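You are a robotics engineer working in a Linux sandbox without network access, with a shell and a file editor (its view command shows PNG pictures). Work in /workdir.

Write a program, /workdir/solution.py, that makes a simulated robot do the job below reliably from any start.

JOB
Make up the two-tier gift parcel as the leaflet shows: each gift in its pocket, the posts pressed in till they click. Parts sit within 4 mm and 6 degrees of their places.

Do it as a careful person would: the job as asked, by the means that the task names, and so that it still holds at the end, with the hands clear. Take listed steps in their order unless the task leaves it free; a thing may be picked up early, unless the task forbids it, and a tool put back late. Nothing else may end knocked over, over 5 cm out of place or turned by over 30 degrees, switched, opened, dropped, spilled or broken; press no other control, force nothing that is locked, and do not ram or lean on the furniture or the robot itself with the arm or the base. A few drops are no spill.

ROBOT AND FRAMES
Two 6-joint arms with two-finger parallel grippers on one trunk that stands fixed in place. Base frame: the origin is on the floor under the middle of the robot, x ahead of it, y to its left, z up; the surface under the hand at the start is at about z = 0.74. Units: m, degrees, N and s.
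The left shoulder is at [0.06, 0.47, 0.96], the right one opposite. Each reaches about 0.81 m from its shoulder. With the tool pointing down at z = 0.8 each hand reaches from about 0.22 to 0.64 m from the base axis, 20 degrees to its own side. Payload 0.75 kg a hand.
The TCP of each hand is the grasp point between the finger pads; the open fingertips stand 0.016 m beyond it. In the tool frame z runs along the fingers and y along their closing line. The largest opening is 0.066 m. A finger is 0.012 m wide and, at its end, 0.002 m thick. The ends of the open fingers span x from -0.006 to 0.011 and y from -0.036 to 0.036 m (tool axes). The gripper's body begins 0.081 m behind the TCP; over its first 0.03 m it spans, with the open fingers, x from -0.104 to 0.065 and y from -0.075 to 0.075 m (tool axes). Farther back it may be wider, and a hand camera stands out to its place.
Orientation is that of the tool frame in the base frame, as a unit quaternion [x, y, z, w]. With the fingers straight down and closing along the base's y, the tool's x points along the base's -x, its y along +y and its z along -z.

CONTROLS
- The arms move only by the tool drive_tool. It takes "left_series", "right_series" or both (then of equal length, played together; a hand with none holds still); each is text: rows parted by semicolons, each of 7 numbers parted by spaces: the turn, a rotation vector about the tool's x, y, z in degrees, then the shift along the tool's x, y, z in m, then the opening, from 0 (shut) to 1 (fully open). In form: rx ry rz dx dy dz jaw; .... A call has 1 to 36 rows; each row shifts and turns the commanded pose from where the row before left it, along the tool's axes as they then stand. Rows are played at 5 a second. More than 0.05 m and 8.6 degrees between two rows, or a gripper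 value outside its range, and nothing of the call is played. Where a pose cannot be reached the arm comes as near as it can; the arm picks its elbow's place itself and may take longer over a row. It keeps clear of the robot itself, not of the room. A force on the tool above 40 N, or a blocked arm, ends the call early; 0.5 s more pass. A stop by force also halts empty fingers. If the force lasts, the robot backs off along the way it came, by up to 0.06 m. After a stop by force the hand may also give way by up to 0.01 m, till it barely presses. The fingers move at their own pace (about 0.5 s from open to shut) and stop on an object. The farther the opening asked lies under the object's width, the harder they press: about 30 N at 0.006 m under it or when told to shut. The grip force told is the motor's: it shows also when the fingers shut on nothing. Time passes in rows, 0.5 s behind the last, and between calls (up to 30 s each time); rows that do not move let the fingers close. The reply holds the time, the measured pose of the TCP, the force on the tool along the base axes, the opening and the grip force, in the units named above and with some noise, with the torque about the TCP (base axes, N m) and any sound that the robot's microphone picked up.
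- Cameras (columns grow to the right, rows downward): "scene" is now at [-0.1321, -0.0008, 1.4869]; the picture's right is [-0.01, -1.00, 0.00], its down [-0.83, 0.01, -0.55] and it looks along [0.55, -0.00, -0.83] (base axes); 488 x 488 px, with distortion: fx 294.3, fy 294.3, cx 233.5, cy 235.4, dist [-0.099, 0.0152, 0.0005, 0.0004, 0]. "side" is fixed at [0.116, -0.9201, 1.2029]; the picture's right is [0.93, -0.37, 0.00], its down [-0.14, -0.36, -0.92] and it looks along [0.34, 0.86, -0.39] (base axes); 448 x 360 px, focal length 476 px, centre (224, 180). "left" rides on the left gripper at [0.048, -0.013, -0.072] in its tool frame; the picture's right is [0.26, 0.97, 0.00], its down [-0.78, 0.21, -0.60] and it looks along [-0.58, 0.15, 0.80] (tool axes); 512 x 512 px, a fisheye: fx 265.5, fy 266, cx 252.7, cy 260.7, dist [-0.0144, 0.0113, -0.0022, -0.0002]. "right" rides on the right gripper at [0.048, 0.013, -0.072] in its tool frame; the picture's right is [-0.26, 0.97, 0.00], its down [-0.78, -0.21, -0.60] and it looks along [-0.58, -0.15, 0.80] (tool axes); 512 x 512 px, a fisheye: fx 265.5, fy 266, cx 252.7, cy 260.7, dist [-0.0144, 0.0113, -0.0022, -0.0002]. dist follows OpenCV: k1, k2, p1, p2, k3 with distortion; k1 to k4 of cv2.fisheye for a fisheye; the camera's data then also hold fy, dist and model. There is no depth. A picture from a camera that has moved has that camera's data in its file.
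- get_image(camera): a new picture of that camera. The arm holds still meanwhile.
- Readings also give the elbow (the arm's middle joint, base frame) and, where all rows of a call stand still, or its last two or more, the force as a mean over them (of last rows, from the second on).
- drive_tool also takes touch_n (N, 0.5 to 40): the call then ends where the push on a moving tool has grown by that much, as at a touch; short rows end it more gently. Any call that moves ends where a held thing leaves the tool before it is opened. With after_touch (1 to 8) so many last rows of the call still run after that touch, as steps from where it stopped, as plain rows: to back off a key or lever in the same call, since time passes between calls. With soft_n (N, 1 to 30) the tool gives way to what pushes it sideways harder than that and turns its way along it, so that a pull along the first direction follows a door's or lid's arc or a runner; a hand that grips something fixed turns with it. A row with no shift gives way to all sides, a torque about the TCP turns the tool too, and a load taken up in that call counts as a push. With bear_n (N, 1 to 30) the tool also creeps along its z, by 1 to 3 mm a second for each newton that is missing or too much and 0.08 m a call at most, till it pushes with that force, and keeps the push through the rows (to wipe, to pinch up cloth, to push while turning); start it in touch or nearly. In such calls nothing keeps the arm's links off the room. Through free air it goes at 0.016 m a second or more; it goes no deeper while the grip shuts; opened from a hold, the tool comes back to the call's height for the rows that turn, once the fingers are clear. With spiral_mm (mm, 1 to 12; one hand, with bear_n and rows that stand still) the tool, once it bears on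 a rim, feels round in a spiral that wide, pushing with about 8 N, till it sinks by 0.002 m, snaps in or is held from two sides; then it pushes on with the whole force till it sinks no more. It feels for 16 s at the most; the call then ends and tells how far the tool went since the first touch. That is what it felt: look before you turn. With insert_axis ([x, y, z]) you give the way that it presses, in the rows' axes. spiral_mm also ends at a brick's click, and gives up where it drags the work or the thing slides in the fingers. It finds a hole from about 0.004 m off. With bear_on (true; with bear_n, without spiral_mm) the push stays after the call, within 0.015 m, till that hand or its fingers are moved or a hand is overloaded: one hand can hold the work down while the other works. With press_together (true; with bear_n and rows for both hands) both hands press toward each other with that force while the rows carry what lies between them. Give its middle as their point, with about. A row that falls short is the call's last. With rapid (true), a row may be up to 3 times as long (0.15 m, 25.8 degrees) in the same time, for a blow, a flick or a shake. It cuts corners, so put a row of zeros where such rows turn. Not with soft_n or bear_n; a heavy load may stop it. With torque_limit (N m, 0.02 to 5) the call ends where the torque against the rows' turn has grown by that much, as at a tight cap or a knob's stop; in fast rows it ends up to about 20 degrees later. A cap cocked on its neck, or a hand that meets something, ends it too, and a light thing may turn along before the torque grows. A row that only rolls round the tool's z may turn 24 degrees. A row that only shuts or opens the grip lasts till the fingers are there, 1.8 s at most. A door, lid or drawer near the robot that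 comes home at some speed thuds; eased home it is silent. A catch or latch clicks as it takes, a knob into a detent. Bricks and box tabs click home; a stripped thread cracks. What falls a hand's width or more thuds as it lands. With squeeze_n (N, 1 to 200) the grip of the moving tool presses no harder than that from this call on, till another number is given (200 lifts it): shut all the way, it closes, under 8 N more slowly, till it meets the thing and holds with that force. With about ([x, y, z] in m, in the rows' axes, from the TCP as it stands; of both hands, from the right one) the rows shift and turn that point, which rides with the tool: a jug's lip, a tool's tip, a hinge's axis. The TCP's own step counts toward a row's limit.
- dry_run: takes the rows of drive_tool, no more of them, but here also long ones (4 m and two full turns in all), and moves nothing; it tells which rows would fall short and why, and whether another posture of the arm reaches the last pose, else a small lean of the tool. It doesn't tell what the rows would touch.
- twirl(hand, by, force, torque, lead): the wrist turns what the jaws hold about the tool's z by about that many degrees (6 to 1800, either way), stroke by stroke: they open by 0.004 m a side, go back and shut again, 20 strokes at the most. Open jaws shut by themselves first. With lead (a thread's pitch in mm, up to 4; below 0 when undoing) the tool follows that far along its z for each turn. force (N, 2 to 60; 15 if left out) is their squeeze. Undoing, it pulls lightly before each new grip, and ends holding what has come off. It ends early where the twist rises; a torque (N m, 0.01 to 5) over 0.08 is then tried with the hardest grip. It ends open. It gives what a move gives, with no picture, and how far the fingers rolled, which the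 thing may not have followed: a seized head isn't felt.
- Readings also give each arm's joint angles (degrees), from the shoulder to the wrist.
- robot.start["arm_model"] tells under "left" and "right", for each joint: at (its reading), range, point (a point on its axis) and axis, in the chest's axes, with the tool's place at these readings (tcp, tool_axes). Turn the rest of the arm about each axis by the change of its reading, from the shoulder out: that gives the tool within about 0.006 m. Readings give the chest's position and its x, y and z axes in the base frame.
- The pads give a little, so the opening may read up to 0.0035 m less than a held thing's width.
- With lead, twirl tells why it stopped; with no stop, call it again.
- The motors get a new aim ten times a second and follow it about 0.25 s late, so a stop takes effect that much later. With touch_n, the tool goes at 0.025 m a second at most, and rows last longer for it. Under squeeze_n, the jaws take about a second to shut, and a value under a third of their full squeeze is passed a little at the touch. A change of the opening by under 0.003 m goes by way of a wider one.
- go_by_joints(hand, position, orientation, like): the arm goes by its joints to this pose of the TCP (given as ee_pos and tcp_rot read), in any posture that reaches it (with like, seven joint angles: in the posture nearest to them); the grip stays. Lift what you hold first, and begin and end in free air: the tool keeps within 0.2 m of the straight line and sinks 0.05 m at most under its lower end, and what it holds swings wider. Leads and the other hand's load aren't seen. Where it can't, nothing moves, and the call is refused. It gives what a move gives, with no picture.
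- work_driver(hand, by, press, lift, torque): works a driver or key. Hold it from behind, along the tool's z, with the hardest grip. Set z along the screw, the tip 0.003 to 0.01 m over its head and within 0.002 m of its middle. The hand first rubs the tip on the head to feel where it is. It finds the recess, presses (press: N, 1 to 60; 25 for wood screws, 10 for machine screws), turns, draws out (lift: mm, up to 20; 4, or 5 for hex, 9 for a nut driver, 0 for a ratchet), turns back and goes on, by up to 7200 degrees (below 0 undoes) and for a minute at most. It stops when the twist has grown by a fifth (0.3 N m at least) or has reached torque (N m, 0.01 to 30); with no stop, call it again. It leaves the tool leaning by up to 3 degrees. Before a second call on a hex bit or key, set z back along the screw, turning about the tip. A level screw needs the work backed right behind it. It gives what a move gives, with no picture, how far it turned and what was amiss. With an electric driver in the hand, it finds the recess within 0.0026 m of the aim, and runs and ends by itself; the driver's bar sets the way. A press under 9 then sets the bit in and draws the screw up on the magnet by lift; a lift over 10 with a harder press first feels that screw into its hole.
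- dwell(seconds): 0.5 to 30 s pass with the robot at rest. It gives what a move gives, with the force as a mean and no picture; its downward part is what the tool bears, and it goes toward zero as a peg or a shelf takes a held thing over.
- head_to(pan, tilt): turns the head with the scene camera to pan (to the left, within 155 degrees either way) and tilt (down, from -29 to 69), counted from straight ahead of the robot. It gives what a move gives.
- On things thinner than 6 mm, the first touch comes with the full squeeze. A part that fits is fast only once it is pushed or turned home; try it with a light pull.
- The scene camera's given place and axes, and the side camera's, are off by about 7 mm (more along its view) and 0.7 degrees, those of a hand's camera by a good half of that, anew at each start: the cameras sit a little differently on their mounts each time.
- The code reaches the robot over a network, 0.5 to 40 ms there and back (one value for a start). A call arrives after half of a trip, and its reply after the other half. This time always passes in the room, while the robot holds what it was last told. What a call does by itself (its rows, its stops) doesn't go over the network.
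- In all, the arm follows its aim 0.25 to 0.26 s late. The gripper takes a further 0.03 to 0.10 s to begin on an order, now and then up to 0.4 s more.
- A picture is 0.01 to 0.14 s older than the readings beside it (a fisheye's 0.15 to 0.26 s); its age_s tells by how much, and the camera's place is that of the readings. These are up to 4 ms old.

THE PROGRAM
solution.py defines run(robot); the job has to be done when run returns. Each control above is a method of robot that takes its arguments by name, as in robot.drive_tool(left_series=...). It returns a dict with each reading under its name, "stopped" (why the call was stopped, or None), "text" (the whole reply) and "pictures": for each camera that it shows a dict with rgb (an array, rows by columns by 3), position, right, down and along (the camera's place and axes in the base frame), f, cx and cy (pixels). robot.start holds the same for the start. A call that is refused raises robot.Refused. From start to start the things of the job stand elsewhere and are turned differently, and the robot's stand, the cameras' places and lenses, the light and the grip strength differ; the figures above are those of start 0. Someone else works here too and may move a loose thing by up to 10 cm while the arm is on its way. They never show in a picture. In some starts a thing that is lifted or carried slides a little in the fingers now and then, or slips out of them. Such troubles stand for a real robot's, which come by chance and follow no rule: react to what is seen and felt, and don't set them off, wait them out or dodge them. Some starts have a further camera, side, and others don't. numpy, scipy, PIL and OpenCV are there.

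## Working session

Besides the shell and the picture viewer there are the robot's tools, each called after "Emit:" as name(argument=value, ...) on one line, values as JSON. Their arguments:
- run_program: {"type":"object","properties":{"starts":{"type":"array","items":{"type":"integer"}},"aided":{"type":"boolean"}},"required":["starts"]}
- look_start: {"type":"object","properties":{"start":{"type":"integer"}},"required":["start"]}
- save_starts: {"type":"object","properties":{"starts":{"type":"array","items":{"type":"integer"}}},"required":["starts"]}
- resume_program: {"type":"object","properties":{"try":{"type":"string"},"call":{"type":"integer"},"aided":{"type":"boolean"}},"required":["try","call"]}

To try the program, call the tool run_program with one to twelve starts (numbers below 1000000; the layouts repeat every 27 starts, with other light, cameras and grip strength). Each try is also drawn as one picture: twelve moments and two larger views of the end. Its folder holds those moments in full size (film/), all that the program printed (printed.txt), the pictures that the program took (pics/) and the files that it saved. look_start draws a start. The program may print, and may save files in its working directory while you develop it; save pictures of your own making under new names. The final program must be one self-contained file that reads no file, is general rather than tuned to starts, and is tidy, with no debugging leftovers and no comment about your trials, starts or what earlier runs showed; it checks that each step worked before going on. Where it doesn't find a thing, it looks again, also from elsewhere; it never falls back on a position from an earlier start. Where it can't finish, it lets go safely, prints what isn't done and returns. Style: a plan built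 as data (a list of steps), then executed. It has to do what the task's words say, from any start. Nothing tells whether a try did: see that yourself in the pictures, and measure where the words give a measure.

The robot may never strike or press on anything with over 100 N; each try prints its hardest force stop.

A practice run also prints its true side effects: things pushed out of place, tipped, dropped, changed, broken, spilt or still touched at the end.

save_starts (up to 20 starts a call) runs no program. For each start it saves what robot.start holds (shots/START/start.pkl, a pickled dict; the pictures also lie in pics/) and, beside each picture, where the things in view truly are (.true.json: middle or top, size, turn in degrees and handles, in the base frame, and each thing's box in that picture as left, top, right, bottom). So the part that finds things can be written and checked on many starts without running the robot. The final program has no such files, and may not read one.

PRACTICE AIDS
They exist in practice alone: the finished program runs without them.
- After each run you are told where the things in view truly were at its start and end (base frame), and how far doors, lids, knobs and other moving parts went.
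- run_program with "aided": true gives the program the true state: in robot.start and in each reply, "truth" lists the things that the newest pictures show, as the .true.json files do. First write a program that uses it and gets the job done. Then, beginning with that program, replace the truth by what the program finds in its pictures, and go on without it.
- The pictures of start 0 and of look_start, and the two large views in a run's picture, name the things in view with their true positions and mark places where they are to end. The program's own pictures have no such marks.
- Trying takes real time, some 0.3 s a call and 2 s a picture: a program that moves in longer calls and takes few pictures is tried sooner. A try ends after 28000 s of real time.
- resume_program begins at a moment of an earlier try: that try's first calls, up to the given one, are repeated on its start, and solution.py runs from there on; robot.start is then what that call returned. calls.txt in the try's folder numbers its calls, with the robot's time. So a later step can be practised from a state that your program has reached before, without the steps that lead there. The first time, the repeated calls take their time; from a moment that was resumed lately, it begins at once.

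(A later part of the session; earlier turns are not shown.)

```bash
cd /workdir/dev; wc -l src/*; cat src/d_arm*
```

```text
    31 src/a_head.py
    95 src/b_geometry.py
   130 src/c_shapes.py
   282 src/d_arm.py
   171 src/e_vision.py
   292 src/f_kinds.py
   268 src/g_finding.py
   257 src/h_world.py
   180 src/i_planning.py
   503 src/j_packer.py
  2209 total

# ---------------------------------------------------------------- arms

UPPER_ARM = np.array([0.06, 0.0, 0.3])
FOREARM = 0.3
HAND = 0.2
FULL_REACH = 0.6
OPENING = 0.066
JOINT_RANGES = np.array([[-95, -60, 0, -130, 13, -163], [95, 69.5, 150, 130, 118, 163]])
# By how much the command must lead each joint to keep it turning down (first row) or up, and
# what each metre of the arm's extension and each newton of load add to that.
LEADS = np.array([[-0.12, -0.7, -0.9, -0.22, -0.38, -0.3], [0.12, 0.35, 0.1, 0.22, 0.35, 0.3]])
LEADS_BY_EXTENSION = np.array([[0, -3.6, 0, 0, 0, 0], [0, -1.15, 0, 0, 0, 0]])
LEADS_BY_LOAD = np.array([[0, -0.26, -0.07, 0, 0, 0], [0, -0.08, -0.05, 0, 0, 0]])
SHOULDERS = {"left": np.array([0.06, 0.47, 0.96]), "right": np.array([0.06, -0.47, 0.96])}
PARKED = {"left": np.array([5.0, -20, 105, 0, 90, 0]), "right": np.array([-5.0, -20, 105, 0, 90, 0])}
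HOME = 6 * MM     # a part that stops less than this above its goal has found its way in
TOUCH = 5.0     # newtons: a push that the joints' friction cannot feign


def chain(joints):
    """The tool's pose as seen from the shoulder."""
    q = np.moveaxis(joints, -1, 0)
    return (turn("z", q[0]) @ turn("y", q[1]) @ shift(*UPPER_ARM) @ turn("y", q[2]) @ shift(z=FOREARM)
            @ turn("z", q[3]) @ turn("y", q[4]) @ turn("z", q[5]) @ shift(z=HAND))


def unchain(pose):
    wrist, upper = pose[..., :3, 3] - HAND * pose[..., :3, 2], norm(UPPER_ARM)
    crook = np.arctan2(UPPER_ARM[0], UPPER_ARM[2])
    bend = np.arccos(np.clip((norm(wrist) ** 2 - upper ** 2 - FOREARM ** 2) / (2 * upper * FOREARM), -1, 1))
    rise = np.arctan2(norm(wrist[..., :2]), wrist[..., 2])
    rise = rise - np.arctan2(FOREARM * np.sin(bend), upper + FOREARM * np.cos(bend))
    q1, q2, q3 = heading(wrist), np.degrees(rise - crook), np.degrees(bend + crook)
    hand = turn("y", -q2 - q3) @ turn("z", -q1) @ pose
    roll = np.degrees(np.arctan2(hand[..., 2, 1], -hand[..., 2, 0]))
    return np.stack([q1, q2, q3, heading(hand[..., :3, 2]), lean(hand), roll], axis=-1)


def camera_pose(picture):
    pose = shift(*picture["position"])
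    pose[:3, :3] = Rotation.from_matrix(np.c_[picture["right"], picture["down"], picture["along"]]).as_matrix()
    return pose


class Link:
    """The robot, with its newest readings."""

    def __init__(self, robot):
        self.robot, self.reply, self.clicks = robot, robot.start, 0

    def call(self, control, **arguments):
        try:
            self.reply = getattr(self.robot, control)(**arguments)
        except self.robot.Refused as refusal:
            raise Trouble(f"{control} was refused: {refusal}") from refusal
        self.clicks += any(line.startswith("heard") and ("snap" in line or "click" in line)
                           for line in self.reply["text"].splitlines())

    def picture(self, camera):
        return self.robot.get_image(camera=camera)["pictures"][camera]


class Arm:
    """One arm: its calibration, and motion that allows for joint friction.

    Joint angles are those that the motors read; poses are true ones unless called told or aim.
    """

    def __init__(self, link, side):
        self.link, self.side, self.shoulder = link, side, SHOULDERS[side]
        self.base = self.told_base = shift(*self.shoulder)
        self.mount = self.told_mount = inverse(self.told_pose) @ camera_pose(self.reply["pictures"][side])
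        self.flange = np.eye(4)
        self.balance = 1.0              # gains that undo the camera's colour cast
        self.offsets = np.zeros(6)      # true joint angles less the read ones
        self.aim = self.told_pose       # the commanded pose
        self.aim_known = False
        self.jaw = 1.0
        self.load = None                # the part in the hand
        self.held_width = 0.0
        self.learnt_leads = LEADS.copy()

    def forward(self, joints):
        return self.base @ chain(joints + self.offsets) @ self.flange

    def solve(self, pose):
        return unchain(inverse(self.base) @ pose @ inverse(self.flange)) - self.offsets

    def told_joints(self, pose):
        return unchain(inverse(self.told_base) @ pose)

    def wrist(self, pose):
        """From the shoulder to the wrist."""
        return carry(pose @ inverse(self.flange), [0, 0, -HAND]) - self.base[:3, 3]

    def reaches(self, pose):
        """Whether the pose lies within reach and well away from joint ends and a straight wrist."""
        joints, wrist = self.solve(pose), self.wrist(pose)
        return ((norm(wrist) < FULL_REACH) & (norm(wrist[..., :2]) > 0.17)
                & (joints == np.clip(joints, *JOINT_RANGES)).all(-1))

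    def nearest(self, pose):
        """Joint angles for a pose. A lack of reach is made up by tilting the hand, then by drawing it in."""
        wrist = self.wrist(pose)
        pivot = shift(*(pose[..., :3, 3] - [0, 0, 0.04]).T) @ turn("z", heading(wrist))
        pose = pivot @ turn("y", -np.clip(np.degrees((norm(wrist) - FULL_REACH) / HAND), 0, 4)) @ inverse(pivot) @ pose
        wrist, lowest_elbow = self.wrist(pose), carry(turn("y", JOINT_RANGES[1, 1] + self.offsets[1]), UPPER_ARM)
        drop = np.clip(lowest_elbow[2] - wrist[..., 2], 0, FOREARM)
        span = np.minimum(np.sqrt(FULL_REACH ** 2 - wrist[..., 2] ** 2), lowest_elbow[0] + np.sqrt(FOREARM ** 2 - drop ** 2))
        excess = np.maximum(norm(wrist[..., :2]) - span, 0)
        return np.clip(self.solve(shift(*(-unit(wrist[..., :2]).T * excess)) @ pose), *JOINT_RANGES)

    def strain(self, poses):
        """How awkward the poses are for the arm."""
        q = self.solve(poses).T
        return (0.7 * ((180 - lean(poses)) / 50) ** 2 + np.maximum(norm(self.wrist(poses)) - 0.585, 0) / 0.012
                + 0.3 * (q[3] / 90) ** 2 + 0.3 * (q[5] / 160) ** 4
                + np.maximum(22 - q[4], 0) / 12 + np.maximum(q[4] - 112, 0) / 10 + np.maximum(q[1] - 64, 0) / 6)

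    def skin(self, joints, opening):
        """Points on the hand, the forearm and the load."""
        poses = self.forward(joints)
        load = [carry(self.load.local, self.load.kind.shell)] if self.load else []
        forearm = self.base @ chain(joints * [1, 1, 1, 0, 0, 0]) @ shift(z=-HAND)
        return np.concatenate([carry(poses, np.vstack([BODY_SKIN, finger_skin(opening), *load])),
                               carry(forearm, block((-45, 45), (-35, 0, 35), range(-300, 1, 30)))], axis=-2)

    def bodies(self):
        return [(HAND_BODY, self.pose), *fingers_at(self.pose, self.width)]

    @property
    def reply(self):
        return self.link.reply

    @property
    def told_pose(self):
        pose = shift(*self.reply[self.side + "_ee_pos"])
        pose[:3, :3] = Rotation.from_quat(self.reply[self.side + "_tcp_rot"]).as_matrix()
        return pose

    @property
    def joints(self):
        return self.told_joints(self.told_pose)

    @property
    def pose(self):
        return self.forward(self.joints)

    @property
    def lead(self):
        return self.told_joints(self.aim) - self.joints

    @property
    def width(self):
        return self.reply[self.side + "_grip_width"]

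    @property
    def holds(self):
        return self.width > 0.5 * self.held_width

    @property
    def push(self):
        return self.reply[self.side + "_force"][2]

    def bears(self, push):
        """Whether the tool presses down so hard; the wrist can feign that, unless the shoulder is stalled too."""
        stalled = self.lead[1] > self.leads(self.joints)[1, 1] + 0.15
        return self.push > push + 7 * (not stalled)

    def play(self, commands, rests=0):
        """Plays commanded joint angles as rows."""
        rows, poses, aim = [], [], self.aim
        for goal in self.told_base @ chain(np.reshape(commands, (-1, 6))):
            step = untwist(inverse(aim) @ goal)
            count = int(max(norm(step[:3]) / 0.048, np.degrees(norm(step[3:])) / 8.3)) + 1
            for left in range(count, 0, -1):
                step = untwist(inverse(aim) @ goal) / left
                row = np.r_[np.degrees(step[3:]).round(1), step[:3].round(4)]
                aim = aim @ twist(np.r_[row[3:], np.radians(row[:3])])
                rows.append(row)
                poses.append(aim)
        rows += [np.zeros(6)] * rests
        poses += [aim] * rests
        for start in range(0, len(rows), 36):
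            series = ";".join(" ".join(f"{value:.4f}" for value in (*row, self.jaw)) for row in rows[start:start + 36])
            self.link.call("drive_tool", **{self.side + "_series": series})
            self.aim = poses[start:start + 36][-1]
            if self.reply["stopped"] or "out of reach" in self.reply["text"]:
                trace('  TEXT',[l for l in self.reply['text'].splitlines() if 'reach' in l or 'stopped' in l],len(rows),[self.told_joints(p) for p in poses[start:start+36][::3]],self.joints)  #D
                self.aim, self.aim_known = self.told_pose, False
                raise Trouble(self.reply["stopped"] or f"the {self.side} arm fell short")
            if self.load and not self.holds:
                raise Trouble(f"the {self.load.kind.name} has slipped out of the fingers")

    def leads(self, joints):
        """The leads at which the joints turn down, and up."""
        weight = self.load.kind.weight if self.load else 0.0
        return self.learnt_leads + LEADS_BY_EXTENSION * norm(chain(joints)[:2, 3]) + LEADS_BY_LOAD * weight

    def follow(self, path, rests=0, learn=False, trim=0.0):
        """Moves through joint angles, the command leading each joint by its friction; tells by how much they fall short."""
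        lead, last, way, commands = np.clip(self.lead, *self.leads(self.joints) + trim), self.joints, np.zeros(6), []
        for joints in path:
            moves = abs(joints - last) > 0.04
            way = np.where(moves, np.sign(joints - last), way)
            last = np.where(moves, joints, last)
            lead = np.select([way < 0, way > 0], self.leads(joints) + trim, lead)
            commands.append(joints + lead)
        self.play(commands, rests)
        if learn:
            ran = (path[-1] - path[len(path) // 2]) * way > 0.4
            self.learnt_leads += 0.15 * np.clip(self.lead - lead, -0.6, 0.6) * ran * [way < 0, way > 0]
        return path[-1] - self.joints

    def slide(self, *goals, step=10 * MM, swivel=4.0, **options):
        """Moves the tool along straight lines, by at most a step and a swivel in each row."""
        poses = [self.pose]
        for goal in goals:
            count = max(norm(goal[:3, 3] - poses[-1][:3, 3]) / step, angle_between(goal, poses[-1]) / swivel)
            poses += list(between(poses[-1], goal, int(count) + 1))
        return self.follow(self.nearest(np.array(poses[1:])), **options)

    def poise(self, goal, depth):
        """Brings the load to just above the rim behind which its goal lies, the shoulder going down."""
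        entry = self.nearest(shift(z=depth) @ goal @ inverse(self.load.local))
        entry[1] -= np.degrees(12 * MM / norm((goal[:3, 3] - self.shoulder)[:2]))
        self.follow(np.r_[np.linspace(self.joints, entry - [0, 0.3, 0, 0, 0, 0], 5)[1:], [entry]], rests=1)

    def land(self, goal, depth, push=TOUCH, wedge=0.0):
        """Lowers the load to its goal, which lies a depth below a rim, till it meets the push.

        The shoulder lowers it, while the other joints trim the point at which it will meet the rim.
        Where it bears on the rim, it is eased off and set a little aside. Tells how far above the goal it has stopped.
        """
        corners = carry(goal, self.load.kind.corners) - goal[:3, 3]
        home = shift(z=corners[:, 2].min()) @ goal
        foot = self.load.local @ inverse(goal) @ home
        half_length = norm(corners[:, :2]).max() if self.load.kind.turns else 0.0
        weights = np.array([1, 1, 0, 0.01, 0.01, half_length]) / (0.1 * MM)
        reluctance, patience = np.diag([3.0, 1.0, 6.0, 2.5, 1.0, 1.0]), 8
        nudges = np.r_[np.zeros((1, 6)), np.c_[ring(0.8 * MM, 5), ring(0.007, 5)[:, [2, 2, 1]]][[0, 2, 4, 1, 3]]]
        for _ in range(90):
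            feet = self.forward(self.joints + np.r_[np.zeros((1, 6)), 0.1 * np.eye(6)]) @ foot
            errors = np.c_[feet[:, :3, 3] - home[:3, 3], untwist(feet @ inverse(home))[:, 3:]]
            error, slopes = errors[0], (errors[1:] - errors[0]).T / 0.1
            height, arc = error[2] - depth, slopes[:, 1] / slopes[2, 1]
            astray = error - arc * max(height, 0) - nudges[0]
            trace('   land h%.1f'%(height*1e3),astray[:2]*1e3,np.degrees(astray[3:]),'F',self.reply[self.side+'_force'],self.lead[1:3])  #D
            if error[2] < -8 * MM:
                break
            if self.bears(push - self.load.kind.weight):
                if not depth or error[2] < HOME or len(nudges) == 1:
                    break
                trace('  peck h%.1f'%(height*1e3),error[:2]*1e3,'%.1f'%np.degrees(error[5]))  #D
                self.follow(self.joints + np.outer([2, 3, 3, 2], [0, MM / slopes[2, 1], 0, 0, 0, 0]))
                nudges, patience = nudges[1:], 6
                continue
            wait = depth > 0 and 0 < height < 4 * MM and norm(astray * weights) > 5.5 and patience > 0
            patience -= wait
            step = 0.0 if wait else 2 * MM if height > -3 * MM else 3 * MM
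            weighted = (slopes - np.outer(arc, slopes[2])).T * weights
            wanted = -0.6 * astray if height > -3 * MM else arc * step - 0.15 * astray
            if wedge and height < -3 * MM:
                wanted[5] = np.radians(wedge) * (error[5] < np.radians(4 * wedge))
            change = np.linalg.solve(weighted @ weighted.T + reluctance ** 2, weighted @ (wanted * weights))
            change[1] = max(-(step + slopes[2] @ change) / slopes[2, 1], 0)
            self.play(self.told_joints(self.aim) + change)
        return error[2]

    def anchor(self):
        """Gives the arm an absolute command, so that its aim is known exactly. Needs free air."""
        if not self.aim_known:
            aim = self.told_pose
            self.link.call("go_by_joints", hand=self.side, position=self.reply[self.side + "_ee_pos"],
                           orientation=self.reply[self.side + "_tcp_rot"])
            self.aim, self.aim_known = aim, True

    def set_jaw(self, width, rests=2):
        self.jaw = float(np.clip(width / OPENING, 0, 1))
        self.play([], rests)
```

```bash
cd /workdir/dev; cat src/j_packer*
```

```text
# ---------------------------------------------------------------- the work

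UNKNOWN = Solid(block((150, 900), (-750, 750), (0, 120)), pitch=1.0), shift(z=TABLE)      # where a lost part may be
ARM_GAP = 35 * MM
SLIP = 22 * MM      # a load is carried so much higher, as it may slide in the fingers
# How far a held part may be off, along the tool's axes: if it has stayed put, and if it has slid.
IN_HAND = spread(1, 0.6, 1, 0.5, 1, 0.5), spread(6, 0.6, 6, 0.7, 7, 0.7)
ASKEW = spread(1.5, 1.5, 1.5, 3, 1, 3), spread(5, 3, 5, 14, 3, 14)
WATCHED = spread(2, 2, 2, 1, 1.5, 1), spread(6, 3, 6, 2, 7, 2)
SURVEY = {"left": [(0.33, 0.02), (0.58, 0.02), (0.66, 0.25), (0.48, 0.22), (0.33, 0.25), (0.36, 0.48), (0.52, 0.48), (0.68, 0.46)],
          "right": [(0.5, -0.45), (0.52, -0.25), (0.58, -0.05), (0.36, -0.05)]}


def viewpoints(arm, target, rise, nearest):
    """Poses from which a hand's camera shows a point, with the bearing and the cost of each."""
    bearing, slope, distance, roll = grid(range(-105, 106, 15), range(30, 81, 10), (0, 0.04, 0.1, 0.17), (-30, 0, 30)).T
    tools = (shift(*target) @ turn("z", heading(target - arm.shoulder) + bearing) @ turn("y", 90 + slope)
             @ turn("z", 90 + roll) @ shift(z=-nearest - distance) @ turn("x", -18) @ inverse(arm.mount))
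    costs, chosen = abs(slope - rise) / 15 + 20 * distance + abs(roll) / 60, arm.reaches(tools)
    return tools[chosen], bearing[chosen], costs[chosen]


class Packer:
    """The skills from which the plan is made."""

    def __init__(self, robot):
        self.link, self.world = Link(robot), World()
        self.arms = [Arm(self.link, side) for side in SHOULDERS]
        self.sited = False
        self.taken_from = None      # the pose at which the last part was picked up
        self.whim = 0.0             # grows with each failure, so that another grasp is tried
        self.surveys = 0            # each one looks from another side

    # ------------------------------------------------------------ going and looking

    def swing(self, arm, joints):
        """Goes to joint angles high above the table, before anything on it is known."""
        poses = arm.forward(np.linspace(arm.joints, joints, int(abs(joints - arm.joints).max() / 7) + 3)[1:])
        arm.follow(arm.nearest(shift(z=np.maximum(BLIND_HEIGHT - poses[:, 2, 3], 0)) @ poses), rests=2)

    def rise(self, arm, joints, height):
        """The way straight up from joint angles to a height."""
        pose = arm.forward(joints)
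        climb = max(height - pose[2, 3], 0)
        return arm.nearest(shift(z=np.linspace(0, climb, int(climb / 0.025) + 2)) @ pose)

    def route(self, arm, start, goal, terrain):
        """Joint angles that lead up, across at the lowest of the clearest heights, and down."""
        routes = []
        for height in np.arange(0.78, 1.2, 0.02):
            up, down = self.rise(arm, start, height), self.rise(arm, goal, height)[::-1]
            across = np.linspace(up[-1], down[0], 3 * int(abs((up[-1] - down[0]) / [4, 4, 5, 7, 7, 8]).max()) + 4)
            sunk = carry(shift(z=-SLIP) @ arm.forward(across) @ arm.load.local, arm.load.kind.shell) if arm.load else np.zeros((len(across), 0, 3))
            cramped = terrain.hits(np.hstack([arm.skin(across, arm.width), sunk]), 3).any(1)
            routes.append((cramped.sum(), np.r_[up[1:], across[::3], down]))
            if not cramped.any():
                break
        return min(routes, key=first)[1]

    def travel(self, arm, joints, more=()):
        """Goes to joint angles, after the other arm has made way."""
        if abs(self.other(arm).joints - PARKED[self.other(arm).side]).max() > 8 and joints is not PARKED[arm.side]:
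            self.park(self.other(arm), more)
        arm.follow(self.route(arm, arm.joints, joints, Terrain([*self.world.bodies([arm.load]), *more])), rests=2)
        if norm(arm.skin(arm.joints, OPENING) - arm.skin(joints, OPENING))[:len(BODY_SKIN)].max() > 14 * MM:
            trace('  ASTRAY',arm.joints-joints)  #D
            arm.aim_known = False
            arm.anchor()
            arm.slide(arm.forward(joints), rests=2)

    def park(self, arm, more=()):
        self.travel(arm, PARKED[arm.side], more)

    def look(self, arm):
        return View(self.link.picture(arm.side), arm)

    def look_at(self, arm, target, bearing=0):
        """A view of a point, as nearly as can be from the given side of the arm."""
        terrain = Terrain([*self.world.bodies(), UNKNOWN])
        tools, bearings, costs = viewpoints(arm, target, 55, 0.25)
        for joints in arm.solve(tools[np.argsort(costs + abs(bearings - bearing) / 30)]):
            skin = arm.skin(joints[None], OPENING)
            if not terrain.hits(skin, 3).any() and (self.world.fixtures or (abs(skin[..., :2]) < BLIND_REACH).all()):
                self.travel(arm, joints, [UNKNOWN])
                return [self.look(arm)]
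        return []

    def watch(self, holder, rim):
        """Two views of an arm's load and of the rim below it, taken by the other arm from unlike sides."""
        arm, part, terrain = self.other(holder), holder.load, Terrain(self.world.bodies())
        marks = carry(part.pose, part.kind.skin)
        marks = marks[marks[:, 2] <= np.percentile(marks[:, 2], 30) + 5 * MM]
        marks = np.r_[marks, marks * [1, 1, 0] + [0, 0, rim + 3 * MM]]
        taken = cKDTree(np.vstack(holder.skin(holder.nearest(shift(z=np.arange(-0.03, 0.07, 0.03)) @ holder.pose), OPENING)))

        def meets(joints):
            return np.isfinite(taken.query(arm.skin(joints, OPENING), distance_upper_bound=ARM_GAP)[0]).any(1)

        tools, bearings, costs = viewpoints(arm, np.r_[marks.mean(0)[:2], marks[:, 2].min()], 40, 0.14 + 0.7 * part.kind.radius)
        postures, screens = arm.solve(tools), [*self.world.screens([part]), *holder.bodies()]
        costs[terrain.hits(arm.skin(postures, OPENING), 3).any(1) | meets(postures)] = np.inf
        for index in np.flatnonzero(np.isfinite(costs)):
            costs[index] += 8 * hidden(carry(tools[index], arm.mount[:3, 3]), marks, screens).mean()
        alike, views = 6 * np.cos(np.radians(bearings[:, None] - bearings)) ** 2, []
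        with_other = (alike + costs).min(1, initial=np.inf)
        arm.set_jaw(OPENING, rests=0)
        while len(views) < 2 and np.isfinite(costs).any():
            index = (costs + with_other).argmin()
            costs[index], path = np.inf, self.route(arm, arm.joints, postures[index], terrain)
            if not meets(np.r_[path, self.route(arm, postures[index], PARKED[arm.side], terrain)]).any():
                arm.follow(path, rests=2)
                views.append(self.look(arm))
                with_other = alike[index]
        return views

    def other(self, arm):
        return self.arms[arm is self.arms[0]]

    def nearest_arm(self, pose):
        return min(self.arms, key=lambda arm: norm(arm.shoulder - pose[:3, 3]))

    # ------------------------------------------------------------ getting to know the table

    def spot_trays(self, side):
        """The rough poses of the trays, from the head's camera."""
        self.link.call("head_to", pan=8 * side, tilt=48)
        scene, poses = View(self.link.picture("scene")), {}
        for tray, ground in (LARGE_TRAY, TABLE), (SMALL_TRAY, TABLE + BOARD):
            poses[tray] = spot_tray(scene, tray, ground + tray.foot, list(poses.items()))
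        return poses

    def calibrate(self, side):
        """Finds the trays, and from many views of them the errors of the arms and their cameras."""
        for arm in self.arms:
            arm.anchor()
            self.swing(arm, PARKED[arm.side])
        poses, sightings = self.spot_trays(side), []
        left, right = self.arms
        for arm, counts in (right, {SMALL_TRAY: 4, LARGE_TRAY: 6}), (left, {LARGE_TRAY: 8}):
            views = []
            for tray, count in counts.items():
                for joints in calibration_postures(arm, poses[tray][:3, 3], count):
                    self.swing(arm, joints)
                    views.append(self.look(arm))
                    found = sight_tray(views[-1], tray, poses[tray])
                    if found.quality > 0.5:
                        sightings.append((arm, views[-1], tray, found))
            calibrate_mount(arm, views)
            arm.balance = colour_balance(views)
            if arm is right:
                self.swing(arm, PARKED[arm.side])
        self.world.parts = [Part(tray, pose) for tray, pose in calibrate_arms(self.arms, sightings, poses)]
        for arm, view, _, _ in sightings:
            view.attach(arm)
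        return [view for _, view, _, _ in sightings]

    def survey(self):
        """Looks over the whole table, checks the known parts and seeks the others."""
        world, side = self.world, np.sin(2 * self.surveys)
        self.surveys += 1
        views = [] if world.parts else self.calibrate(side)
        for arm in self.arms:
            for place in SURVEY[arm.side]:
                views += self.look_at(arm, np.r_[place, TABLE + 0.02], 35 * side)
        fixtures, edge = find_fixtures(views)
        if world.under_way:
            del fixtures[LEAFLET]
        else:
            world.edge = edge
        world.fixtures.update(fixtures)
        keep('survey',views)  #D
        large, small, *others = world.parts
        for tray in [small] if small.seat else [large, small]:
            if not world.refit(tray, views) and not world.shows_contents(tray, views):
                views += self.find_again(tray, views)
        if small.seat:
            large.pose, small.local = small.pose @ inverse(small.seat.local), small.seat.local
        for tray in {part.host for part in others if part.seat and not world.covered(part)}:
            views += self.look_round(tray)
        for part in others:
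            world.confirm(part, views)
        doubtful = world.seek(views, 1.2 * SURE, world.seek(views, 1.5 * SURE))
        for (_, pose), bearing in itertools.product(doubtful, (-50, 0, 50)):
            views += self.look_at(self.nearest_arm(pose), pose[:3, 3], bearing)
        if doubtful: keep('survey',views)  #D
        world.seek(views, 0.75 * SURE, doubtful)
        if world.lacking():
            raise Trouble(f"a {world.lacking()[0].name} is not found")

    def look_round(self, tray):
        """Views of a tray from four sides."""
        return [view for arm in self.arms[::-1] for side in (-45, 45) for view in self.look_at(arm, tray.pose[:3, 3], side)]

    def find_again(self, tray, views):
        """Finds a tray that the views do not show well where it stood; gives the closer views taken for that."""
        others = [body for body in self.world.bodies([tray, tray.host]) if isinstance(body[0], Tray)]
        yaws = heading(tray.pose[:3, 0]) + np.arange(-60, 61, 3)
        for tray.pose in match_tray(views, tray.kind, tray.pose[2, 3], yaws, others)[1], tray.pose:
            closer = self.look_round(tray)
            if self.world.refit(tray, closer):
                return closer
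        raise Trouble(f"the {tray.kind.name} is not found")

    def inspect(self, seats):
        """Looks at the parcel from four sides, and checks that the parts sit in their seats."""
        parts = [part for part in self.world.parts if part.seat in seats and not self.world.covered(part)]
        if parts:
            views = self.look_round(parts[0].host)
            self.world.refit(parts[0].host, views)
            for part in parts:
                self.world.confirm(part, views)
                if not part.seat:
                    raise Trouble(f"the {part.kind.name} does not sit in its place")

    def stand_clear(self):
        for arm in self.arms:
            self.park(arm, [UNKNOWN])

    # ------------------------------------------------------------ handling

    def hover_over(self, arm, tool):
        """Takes the open hand to the lowest clear place above a pose."""
        hovers = arm.nearest(shift(z=np.arange(0.055, 0.25, 0.01)) @ tool)
        arm.set_jaw(OPENING, rests=0)
        self.travel(arm, hovers[Terrain(self.world.bodies()).hits(arm.skin(hovers, OPENING), 3)[:, -1].argmin()])
        arm.anchor()

    def pinch(self, arm, tool, opening):
        """Lowers the open hand to a pose and shuts it."""
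        upward = unit(np.cross(np.cross(tool[:3, 1], [0, 0, 1]), tool[:3, 1]))
        arm.set_jaw(opening, rests=int(opening < OPENING))
        short = arm.slide(shift(*LIFT * upward) @ tool, shift(*10 * MM * upward) @ tool, step=7 * MM, rests=1, learn=True)
        arm.slide(tool, step=5 * MM, rests=1, trim=np.clip(0.9 * short, -1, 1))
        trace('  at grasp',off(arm.pose,tool),short,'F',arm.push)  #D
        if norm((arm.pose - tool)[:3, 3]) > 9 * MM:
            raise Trouble(f"the {arm.side} hand does not get down to its part")
        arm.set_jaw(0)

    def pick(self, move):
        """Looks at the part from above, grasps it and lifts it."""
        arm, part, grasp, world = move.arm, move.part, move.grasp, self.world
        tool = part.pose @ grasp.pose
        self.hover_over(arm, tool)
        if not world.refit(part, [self.look(arm)]):
            world.forget(part)
            raise Trouble(f"the {part.kind.name} has moved")
        planned, tool = tool, part.pose @ grasp.pose
        if norm((tool - planned)[:3, 3]) > 5 * MM or angle_between(tool, planned) > 4:
            raise Shifted(f"the {part.kind.name} is not quite where it was")
        self.pinch(arm, tool, grasp.opening)
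        trace('  closed %.1f of %.1f'%(arm.width*1e3,grasp.width*1e3),off(arm.pose,tool))  #D
        if not max(grasp.width - 5.5 * MM, 0.7 * MM) < arm.width < grasp.width + (3 + 0.7 * grasp.skew) * MM:
            raise Trouble(f"the fingers missed the {part.kind.name}")
        arm.held_width, self.taken_from, world.under_way = arm.width, part.pose, True
        arm.load, part.local, part.host = part, grasp.flush(inverse(arm.pose) @ part.pose), arm

    def lift(self, arm, height=LIFT):
        arm.slide(shift(z=height) @ arm.pose, step=5 * MM, rests=1)

    def check_grip(self, arm, views, doubts=IN_HAND, landmarks=()):
        """Fits the held part anew, as it may have slid in the fingers; tells whether it was seen well."""
        part, screens = arm.load, [*self.world.screens([arm.load]), *fingers_at(arm.pose, arm.width)]
        sureness, pose = track(part.kind, part.pose, views, screens, doubts, axes=arm.pose, landmarks=landmarks)
        if sureness < FAIRLY_SURE and len(views) > 1 and isinstance(part.kind, Painted):
            found = find_in_hand(part.kind, part.pose, arm.pose, views, screens)
            trace('  sought in hand %.2f'%found[0])  #D
            if found[0] > SURE:
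                sureness, pose = track(part.kind, found[1], views, screens, doubts, axes=arm.pose, landmarks=landmarks)
        trace('  in hand',len(views),'%.2f'%sureness,six(inverse(arm.pose)@pose@inverse(part.local)),'w %.1f'%(arm.width*1e3),'loose'*track.loose,*(refine.note if landmarks else ())); [shot(v,'hand %s %.2f'%(part.kind.name,sureness),(part.kind,pose),(part.kind,part.pose)) for v in views]  #D
        if sureness > 0.5 * FAIRLY_SURE:
            part.pose = pose
        return sureness > FAIRLY_SURE

    def release(self, arm, opening, host=None, seat=None):
        """Lets go and draws the hand up."""
        arm.load.attach(host, seat)
        arm.load = None
        arm.set_jaw(opening)
        arm.slide(shift(z=2 * LIFT) @ arm.pose, step=8 * MM, rests=2)
        arm.anchor()

    def hover(self, arm, goal, depth):
        self.travel(arm, arm.nearest(shift(z=depth + LIFT) @ goal @ inverse(arm.load.local)))

    def put(self, arm, goal, opening, depth=0.0, doubts=IN_HAND):
        self.lift(arm)
        self.hover(arm, goal, depth)
        if not self.check_grip(arm, [self.look(arm)], doubts):
            self.check_grip(arm, [*self.watch(arm, TABLE), self.look(arm)], doubts)
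        arm.poise(goal, depth)
        arm.land(goal, depth)
        trace('  set down, short %.1f'%((arm.load.pose-goal)[2,3]*1e3))  #D
        self.release(arm, opening)

    def set_down(self, move):
        self.pick(move)
        self.put(move.arm, move.way[-1], move.grasp.opening, doubts=ASKEW if move.grasp.skew else IN_HAND)
        if not self.world.refit(move.part, [self.look(move.arm)]):
            self.world.forget(move.part)
            raise Trouble(f"the {move.part.kind.name} did not stay where it was put")

    def let_go(self):
        """After a mishap: puts back what a hand still holds, and draws the hands up."""
        for arm in sorted(self.arms, key=lambda each: each.load is not None):
            if arm.load and arm.holds:
                self.put(arm, self.taken_from, arm.width + 14 * MM, 14 * MM * (arm.load.kind in HOLDER_PLACES and lean(self.taken_from) < 10))
            elif arm.load:
                arm.load.host, arm.load.local, arm.load = None, self.taken_from, None
            arm.set_jaw(arm.width + 14 * MM)
            self.lift(arm, 2 * LIFT)
            arm.anchor()

    def recover(self):
        for _ in range(3):
            with contextlib.suppress(Trouble):
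                return self.let_go()

    def line_up(self, arm, tray, local, depth, watched):
        """Poises the load over its place in a tray, after a look at both."""
        self.hover(arm, tray.pose @ local, depth)
        views = [self.look(arm)]
        seen = [self.check_grip(arm, views), self.world.refit(tray, views)]
        arm.poise(tray.pose @ local, depth + SLIP * (not seen[0]))
        if watched or not all(seen):
            views = [*self.watch(arm, (tray.pose @ local)[2, 3] - arm.load.kind.foot + depth), self.look(arm)]
            if not (self.world.refit(tray, views) or seen[1] or self.world.shows_contents(tray, views)):
                raise Trouble(f"the {tray.kind.name} has moved")
            if not self.check_grip(arm, views, WATCHED, self.world.landmarks(tray)) and not seen[0] and not self.whim:
                raise Trouble(f"the {arm.load.kind.name} is not seen well in the hand")
        if not seen[0]:
            arm.poise(tray.pose @ local, depth)

    def insert(self, move, seat):
        arm, part, world = move.arm, move.part, self.world
        tray = world.tray(seat.tray)
        local, plain = inverse(tray.pose) @ move.way[-1], part.kind in GIFTS and lean(part.pose) < 3
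        self.pick(move)
        self.lift(arm)
        for attempt in range(5):
            self.line_up(arm, tray, local, seat.depth, attempt or not plain)
            goal, clicks = tray.pose @ local, self.link.clicks
            short = arm.land(goal, seat.depth, TOUCH + attempt, seat.wedge)
            trace('  LANDED',part.kind.name,'short %.1f'%(short*1e3),off(part.pose,goal))  #D
            if short < HOME:
                break
            self.lift(arm)
            arm.anchor()
            part.local = move.grasp.flush(part.local)
        else:
            raise Trouble(f"the {part.kind.name} does not go in")
        for _ in range(15 * seat.clicks):
            if self.link.clicks > clicks or arm.push > 22:
                break
            arm.play(arm.told_joints(arm.aim) + [0, 0.3, 0.13, 0, 0, 0])
            trace('  press',off(part.pose,goal),arm.push,self.link.clicks-clicks)  #D
        self.release(arm, move.grasp.opening, tray, seat)
        part.local = local
        if not world.sits(part, [self.look(arm)]):
            self.inspect([seat])

    def set_aside(self, part, keep_free, depth=0):
        """Sets a gift down at a free spot; or else one that stands in the way of that."""
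        move = plan_move(self.world, self.arms, part, None, True, keep_free, self.whim)
        if not move or depth > 3:
            raise Trouble(f"the {part.kind.name} is in the way")
        trace_move(move,'aside')  #D
        if move.blockers:
            self.set_aside(move.blockers[0], np.r_[keep_free, move.swept], depth + 1)
        else:
            self.set_down(move)

    # ------------------------------------------------------------ the steps

    def site_tray(self):
        """Sets the large tray down where both arms reach its places well."""
        if self.sited or self.whim > 1:
            return
        for _ in range(8):
            move = plan_site(self.world, self.arms)
            if move: trace_move(move,'site')  #D
            if not move or not move.blockers:
                break
            self.set_aside(move.blockers[0], move.swept)
        if move and not move.blockers:
            arm, tray = move.arm, move.part
            self.pick(move)
            way = [shift(z=20 * MM) @ pose @ inverse(tray.local) for pose in (tray.pose, *move.way)]
            arm.slide(way[0], step=3 * MM, rests=1)
            trace('  lifted',off(arm.pose,way[0]),arm.lead)  #D
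            arm.slide(*way[1:], step=6 * MM, swivel=3, rests=2)
            trace('  carried',off(arm.pose,way[-1]),arm.lead)  #D
            self.check_grip(arm, [self.look(arm)])
            arm.poise(move.way[-1], 0.0)
            arm.land(move.way[-1], 0.0, TOUCH + 2)
            self.release(arm, move.grasp.opening)
            tray.pose = move.way[-1]
            if not self.world.refit(tray, [self.look(arm)]):
                raise Trouble("the large tray did not stay where it was put")
        self.sited = True

    def make_room(self):
        """Sets aside the gifts that the parcel would hem in."""
        world, tray = self.world, self.world.tray(LARGE_TRAY)
        if self.whim > 1 or any(part.seat for part in world.parts):
            return
        for part in [part for kind in GIFTS for part in world.loose(kind)] * 2:
            if norm((part.pose - tray.pose)[:3, 3]) < 0.3 and hemmed_in(world, self.arms, part):
                self.set_aside(part, carry(tray.pose, 1.25 * LARGE_TRAY.points))

    def fill(self, seat):
        """Brings a part of the right kind to its seat."""
        world = self.world
        for _ in range(8):
            goal, parts = world.place_of(seat), world.loose(seat.kind)
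            if not parts:
                raise Trouble(f"no {seat.kind.name} is found")
            for by_stages in False, True:
                moves = [plan_move(world, self.arms, part, goal, by_stages, whim=self.whim) for part in parts]
                move = min(filter(None, moves), key=lambda each: each.cost, default=None)
                if move and move.cost < 2 * MOVE_COST + 1:
                    break
            if not move:
                raise Trouble(f"no way is found to bring the {seat.kind.name} to its place")
            trace_move(move,'fill')  #D
            if move.blockers:
                self.set_aside(move.blockers[0], move.swept)
            elif norm(move.way[-1][:3, 3] - goal[:3, 3]) > MM:
                self.set_down(move)
            else:
                return self.insert(move, seat)
        raise Trouble(f"the {seat.kind.name} does not get nearer to its place")

    def fill_all(self, seats):
        """Fills seats, the farthest from the arm that brings their parts first."""
        shoulder = SHOULDERS["left" if seats[0].kind in GIFTS else "right"]
        for seat in sorted(seats, key=lambda each: -norm(self.world.place_of(each)[:3, 3] - shoulder)):
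            if not self.world.seated(seat):
                checkpoint(self,seat.kind.name)  #D
                self.fill(seat)


# ---------------------------------------------------------------- the plan

CARTONS = seats((TEA, COFFEE, DATES), LARGE_TRAY, CARTON_POCKETS)
JARS = seats((JAM, HONEY, JAM, HONEY), LARGE_TRAY, JAR_POCKETS)
POSTS = seats([POST] * 4, LARGE_TRAY, POST_HOLES, depth=14 * MM, clicks=True)
UPPER_TIER = Seat(SMALL_TRAY, LARGE_TRAY, shift(0, 35 * MM, 83 * MM + SMALL_TRAY.foot), 20 * MM)
SWEETS = seats((BLUE, PINK, ORANGE, PINK, BLUE), SMALL_TRAY, SWEET_POCKETS)
GREETING = seats([SIGN], SMALL_TRAY, [SLOT])
HANDLE = seats([ARCH], SMALL_TRAY, [SMALL_TRAY.insert], wedge=1.2)
LOWER_TIER = CARTONS + JARS + POSTS
ROWS = CARTONS, JARS, POSTS, [UPPER_TIER], SWEETS, GREETING, HANDLE
SEATS = sum(ROWS, [])

PLAN = [
    ("find the parts", Packer.survey),
    ("set the large tray within reach", Packer.site_tray),
    ("make room round it", Packer.make_room),
    ("put the cartons in the back row", Packer.fill_all, CARTONS),
    ("put the jars in the front row", Packer.fill_all, JARS),
    ("press the posts in till they click", Packer.fill_all, POSTS),
    ("check the lower tier", Packer.inspect, LOWER_TIER),
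    ("set the small tray on the posts", Packer.fill_all, [UPPER_TIER]),
    ("put the sweets in the small tray", Packer.fill_all, SWEETS),
    ("stand the sign in its slot", Packer.fill_all, GREETING),
    ("check the upper tier", Packer.inspect, SWEETS + GREETING),
    ("set the arch in its holes", Packer.fill_all, HANDLE),
    ("check the arch", Packer.inspect, HANDLE),
    ("take the hands away", Packer.stand_clear),
]
MISHAPS_PER_STEP = 6


def execute(packer, plan):
    """Works through the plan, from its top again after each mishap; gives the steps left undone."""
    mishaps, index = Counter(), 0
    while index < len(plan) and mishaps[index] < MISHAPS_PER_STEP:
        words, skill, *arguments = plan[index]
        try:
            checkpoint(packer,words)  #D
            skill(packer, *arguments)
            index += 1
        except Shifted:
            print('  SHIFTED')  #D
            mishaps[index] += 0.2
        except Trouble as trouble:
            print(f"Could not {words}: {trouble}.")
            packer.whim = 0.5 * int(mishaps[index])
            mishaps[index], index = mishaps[index] + 1, 0
            packer.recover()
    return plan[index:index + 1] + plan[max(index + 1, *mishaps, 0):]


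def run(robot):
    packer = Packer(robot)
    undone = execute(packer, PLAN)
    if undone:
        with contextlib.suppress(Trouble):
            packer.stand_clear()
        print("Not done: " + "; ".join(words for words, *_ in undone) + ".")
    else:
        print("The parcel is made up.")
```

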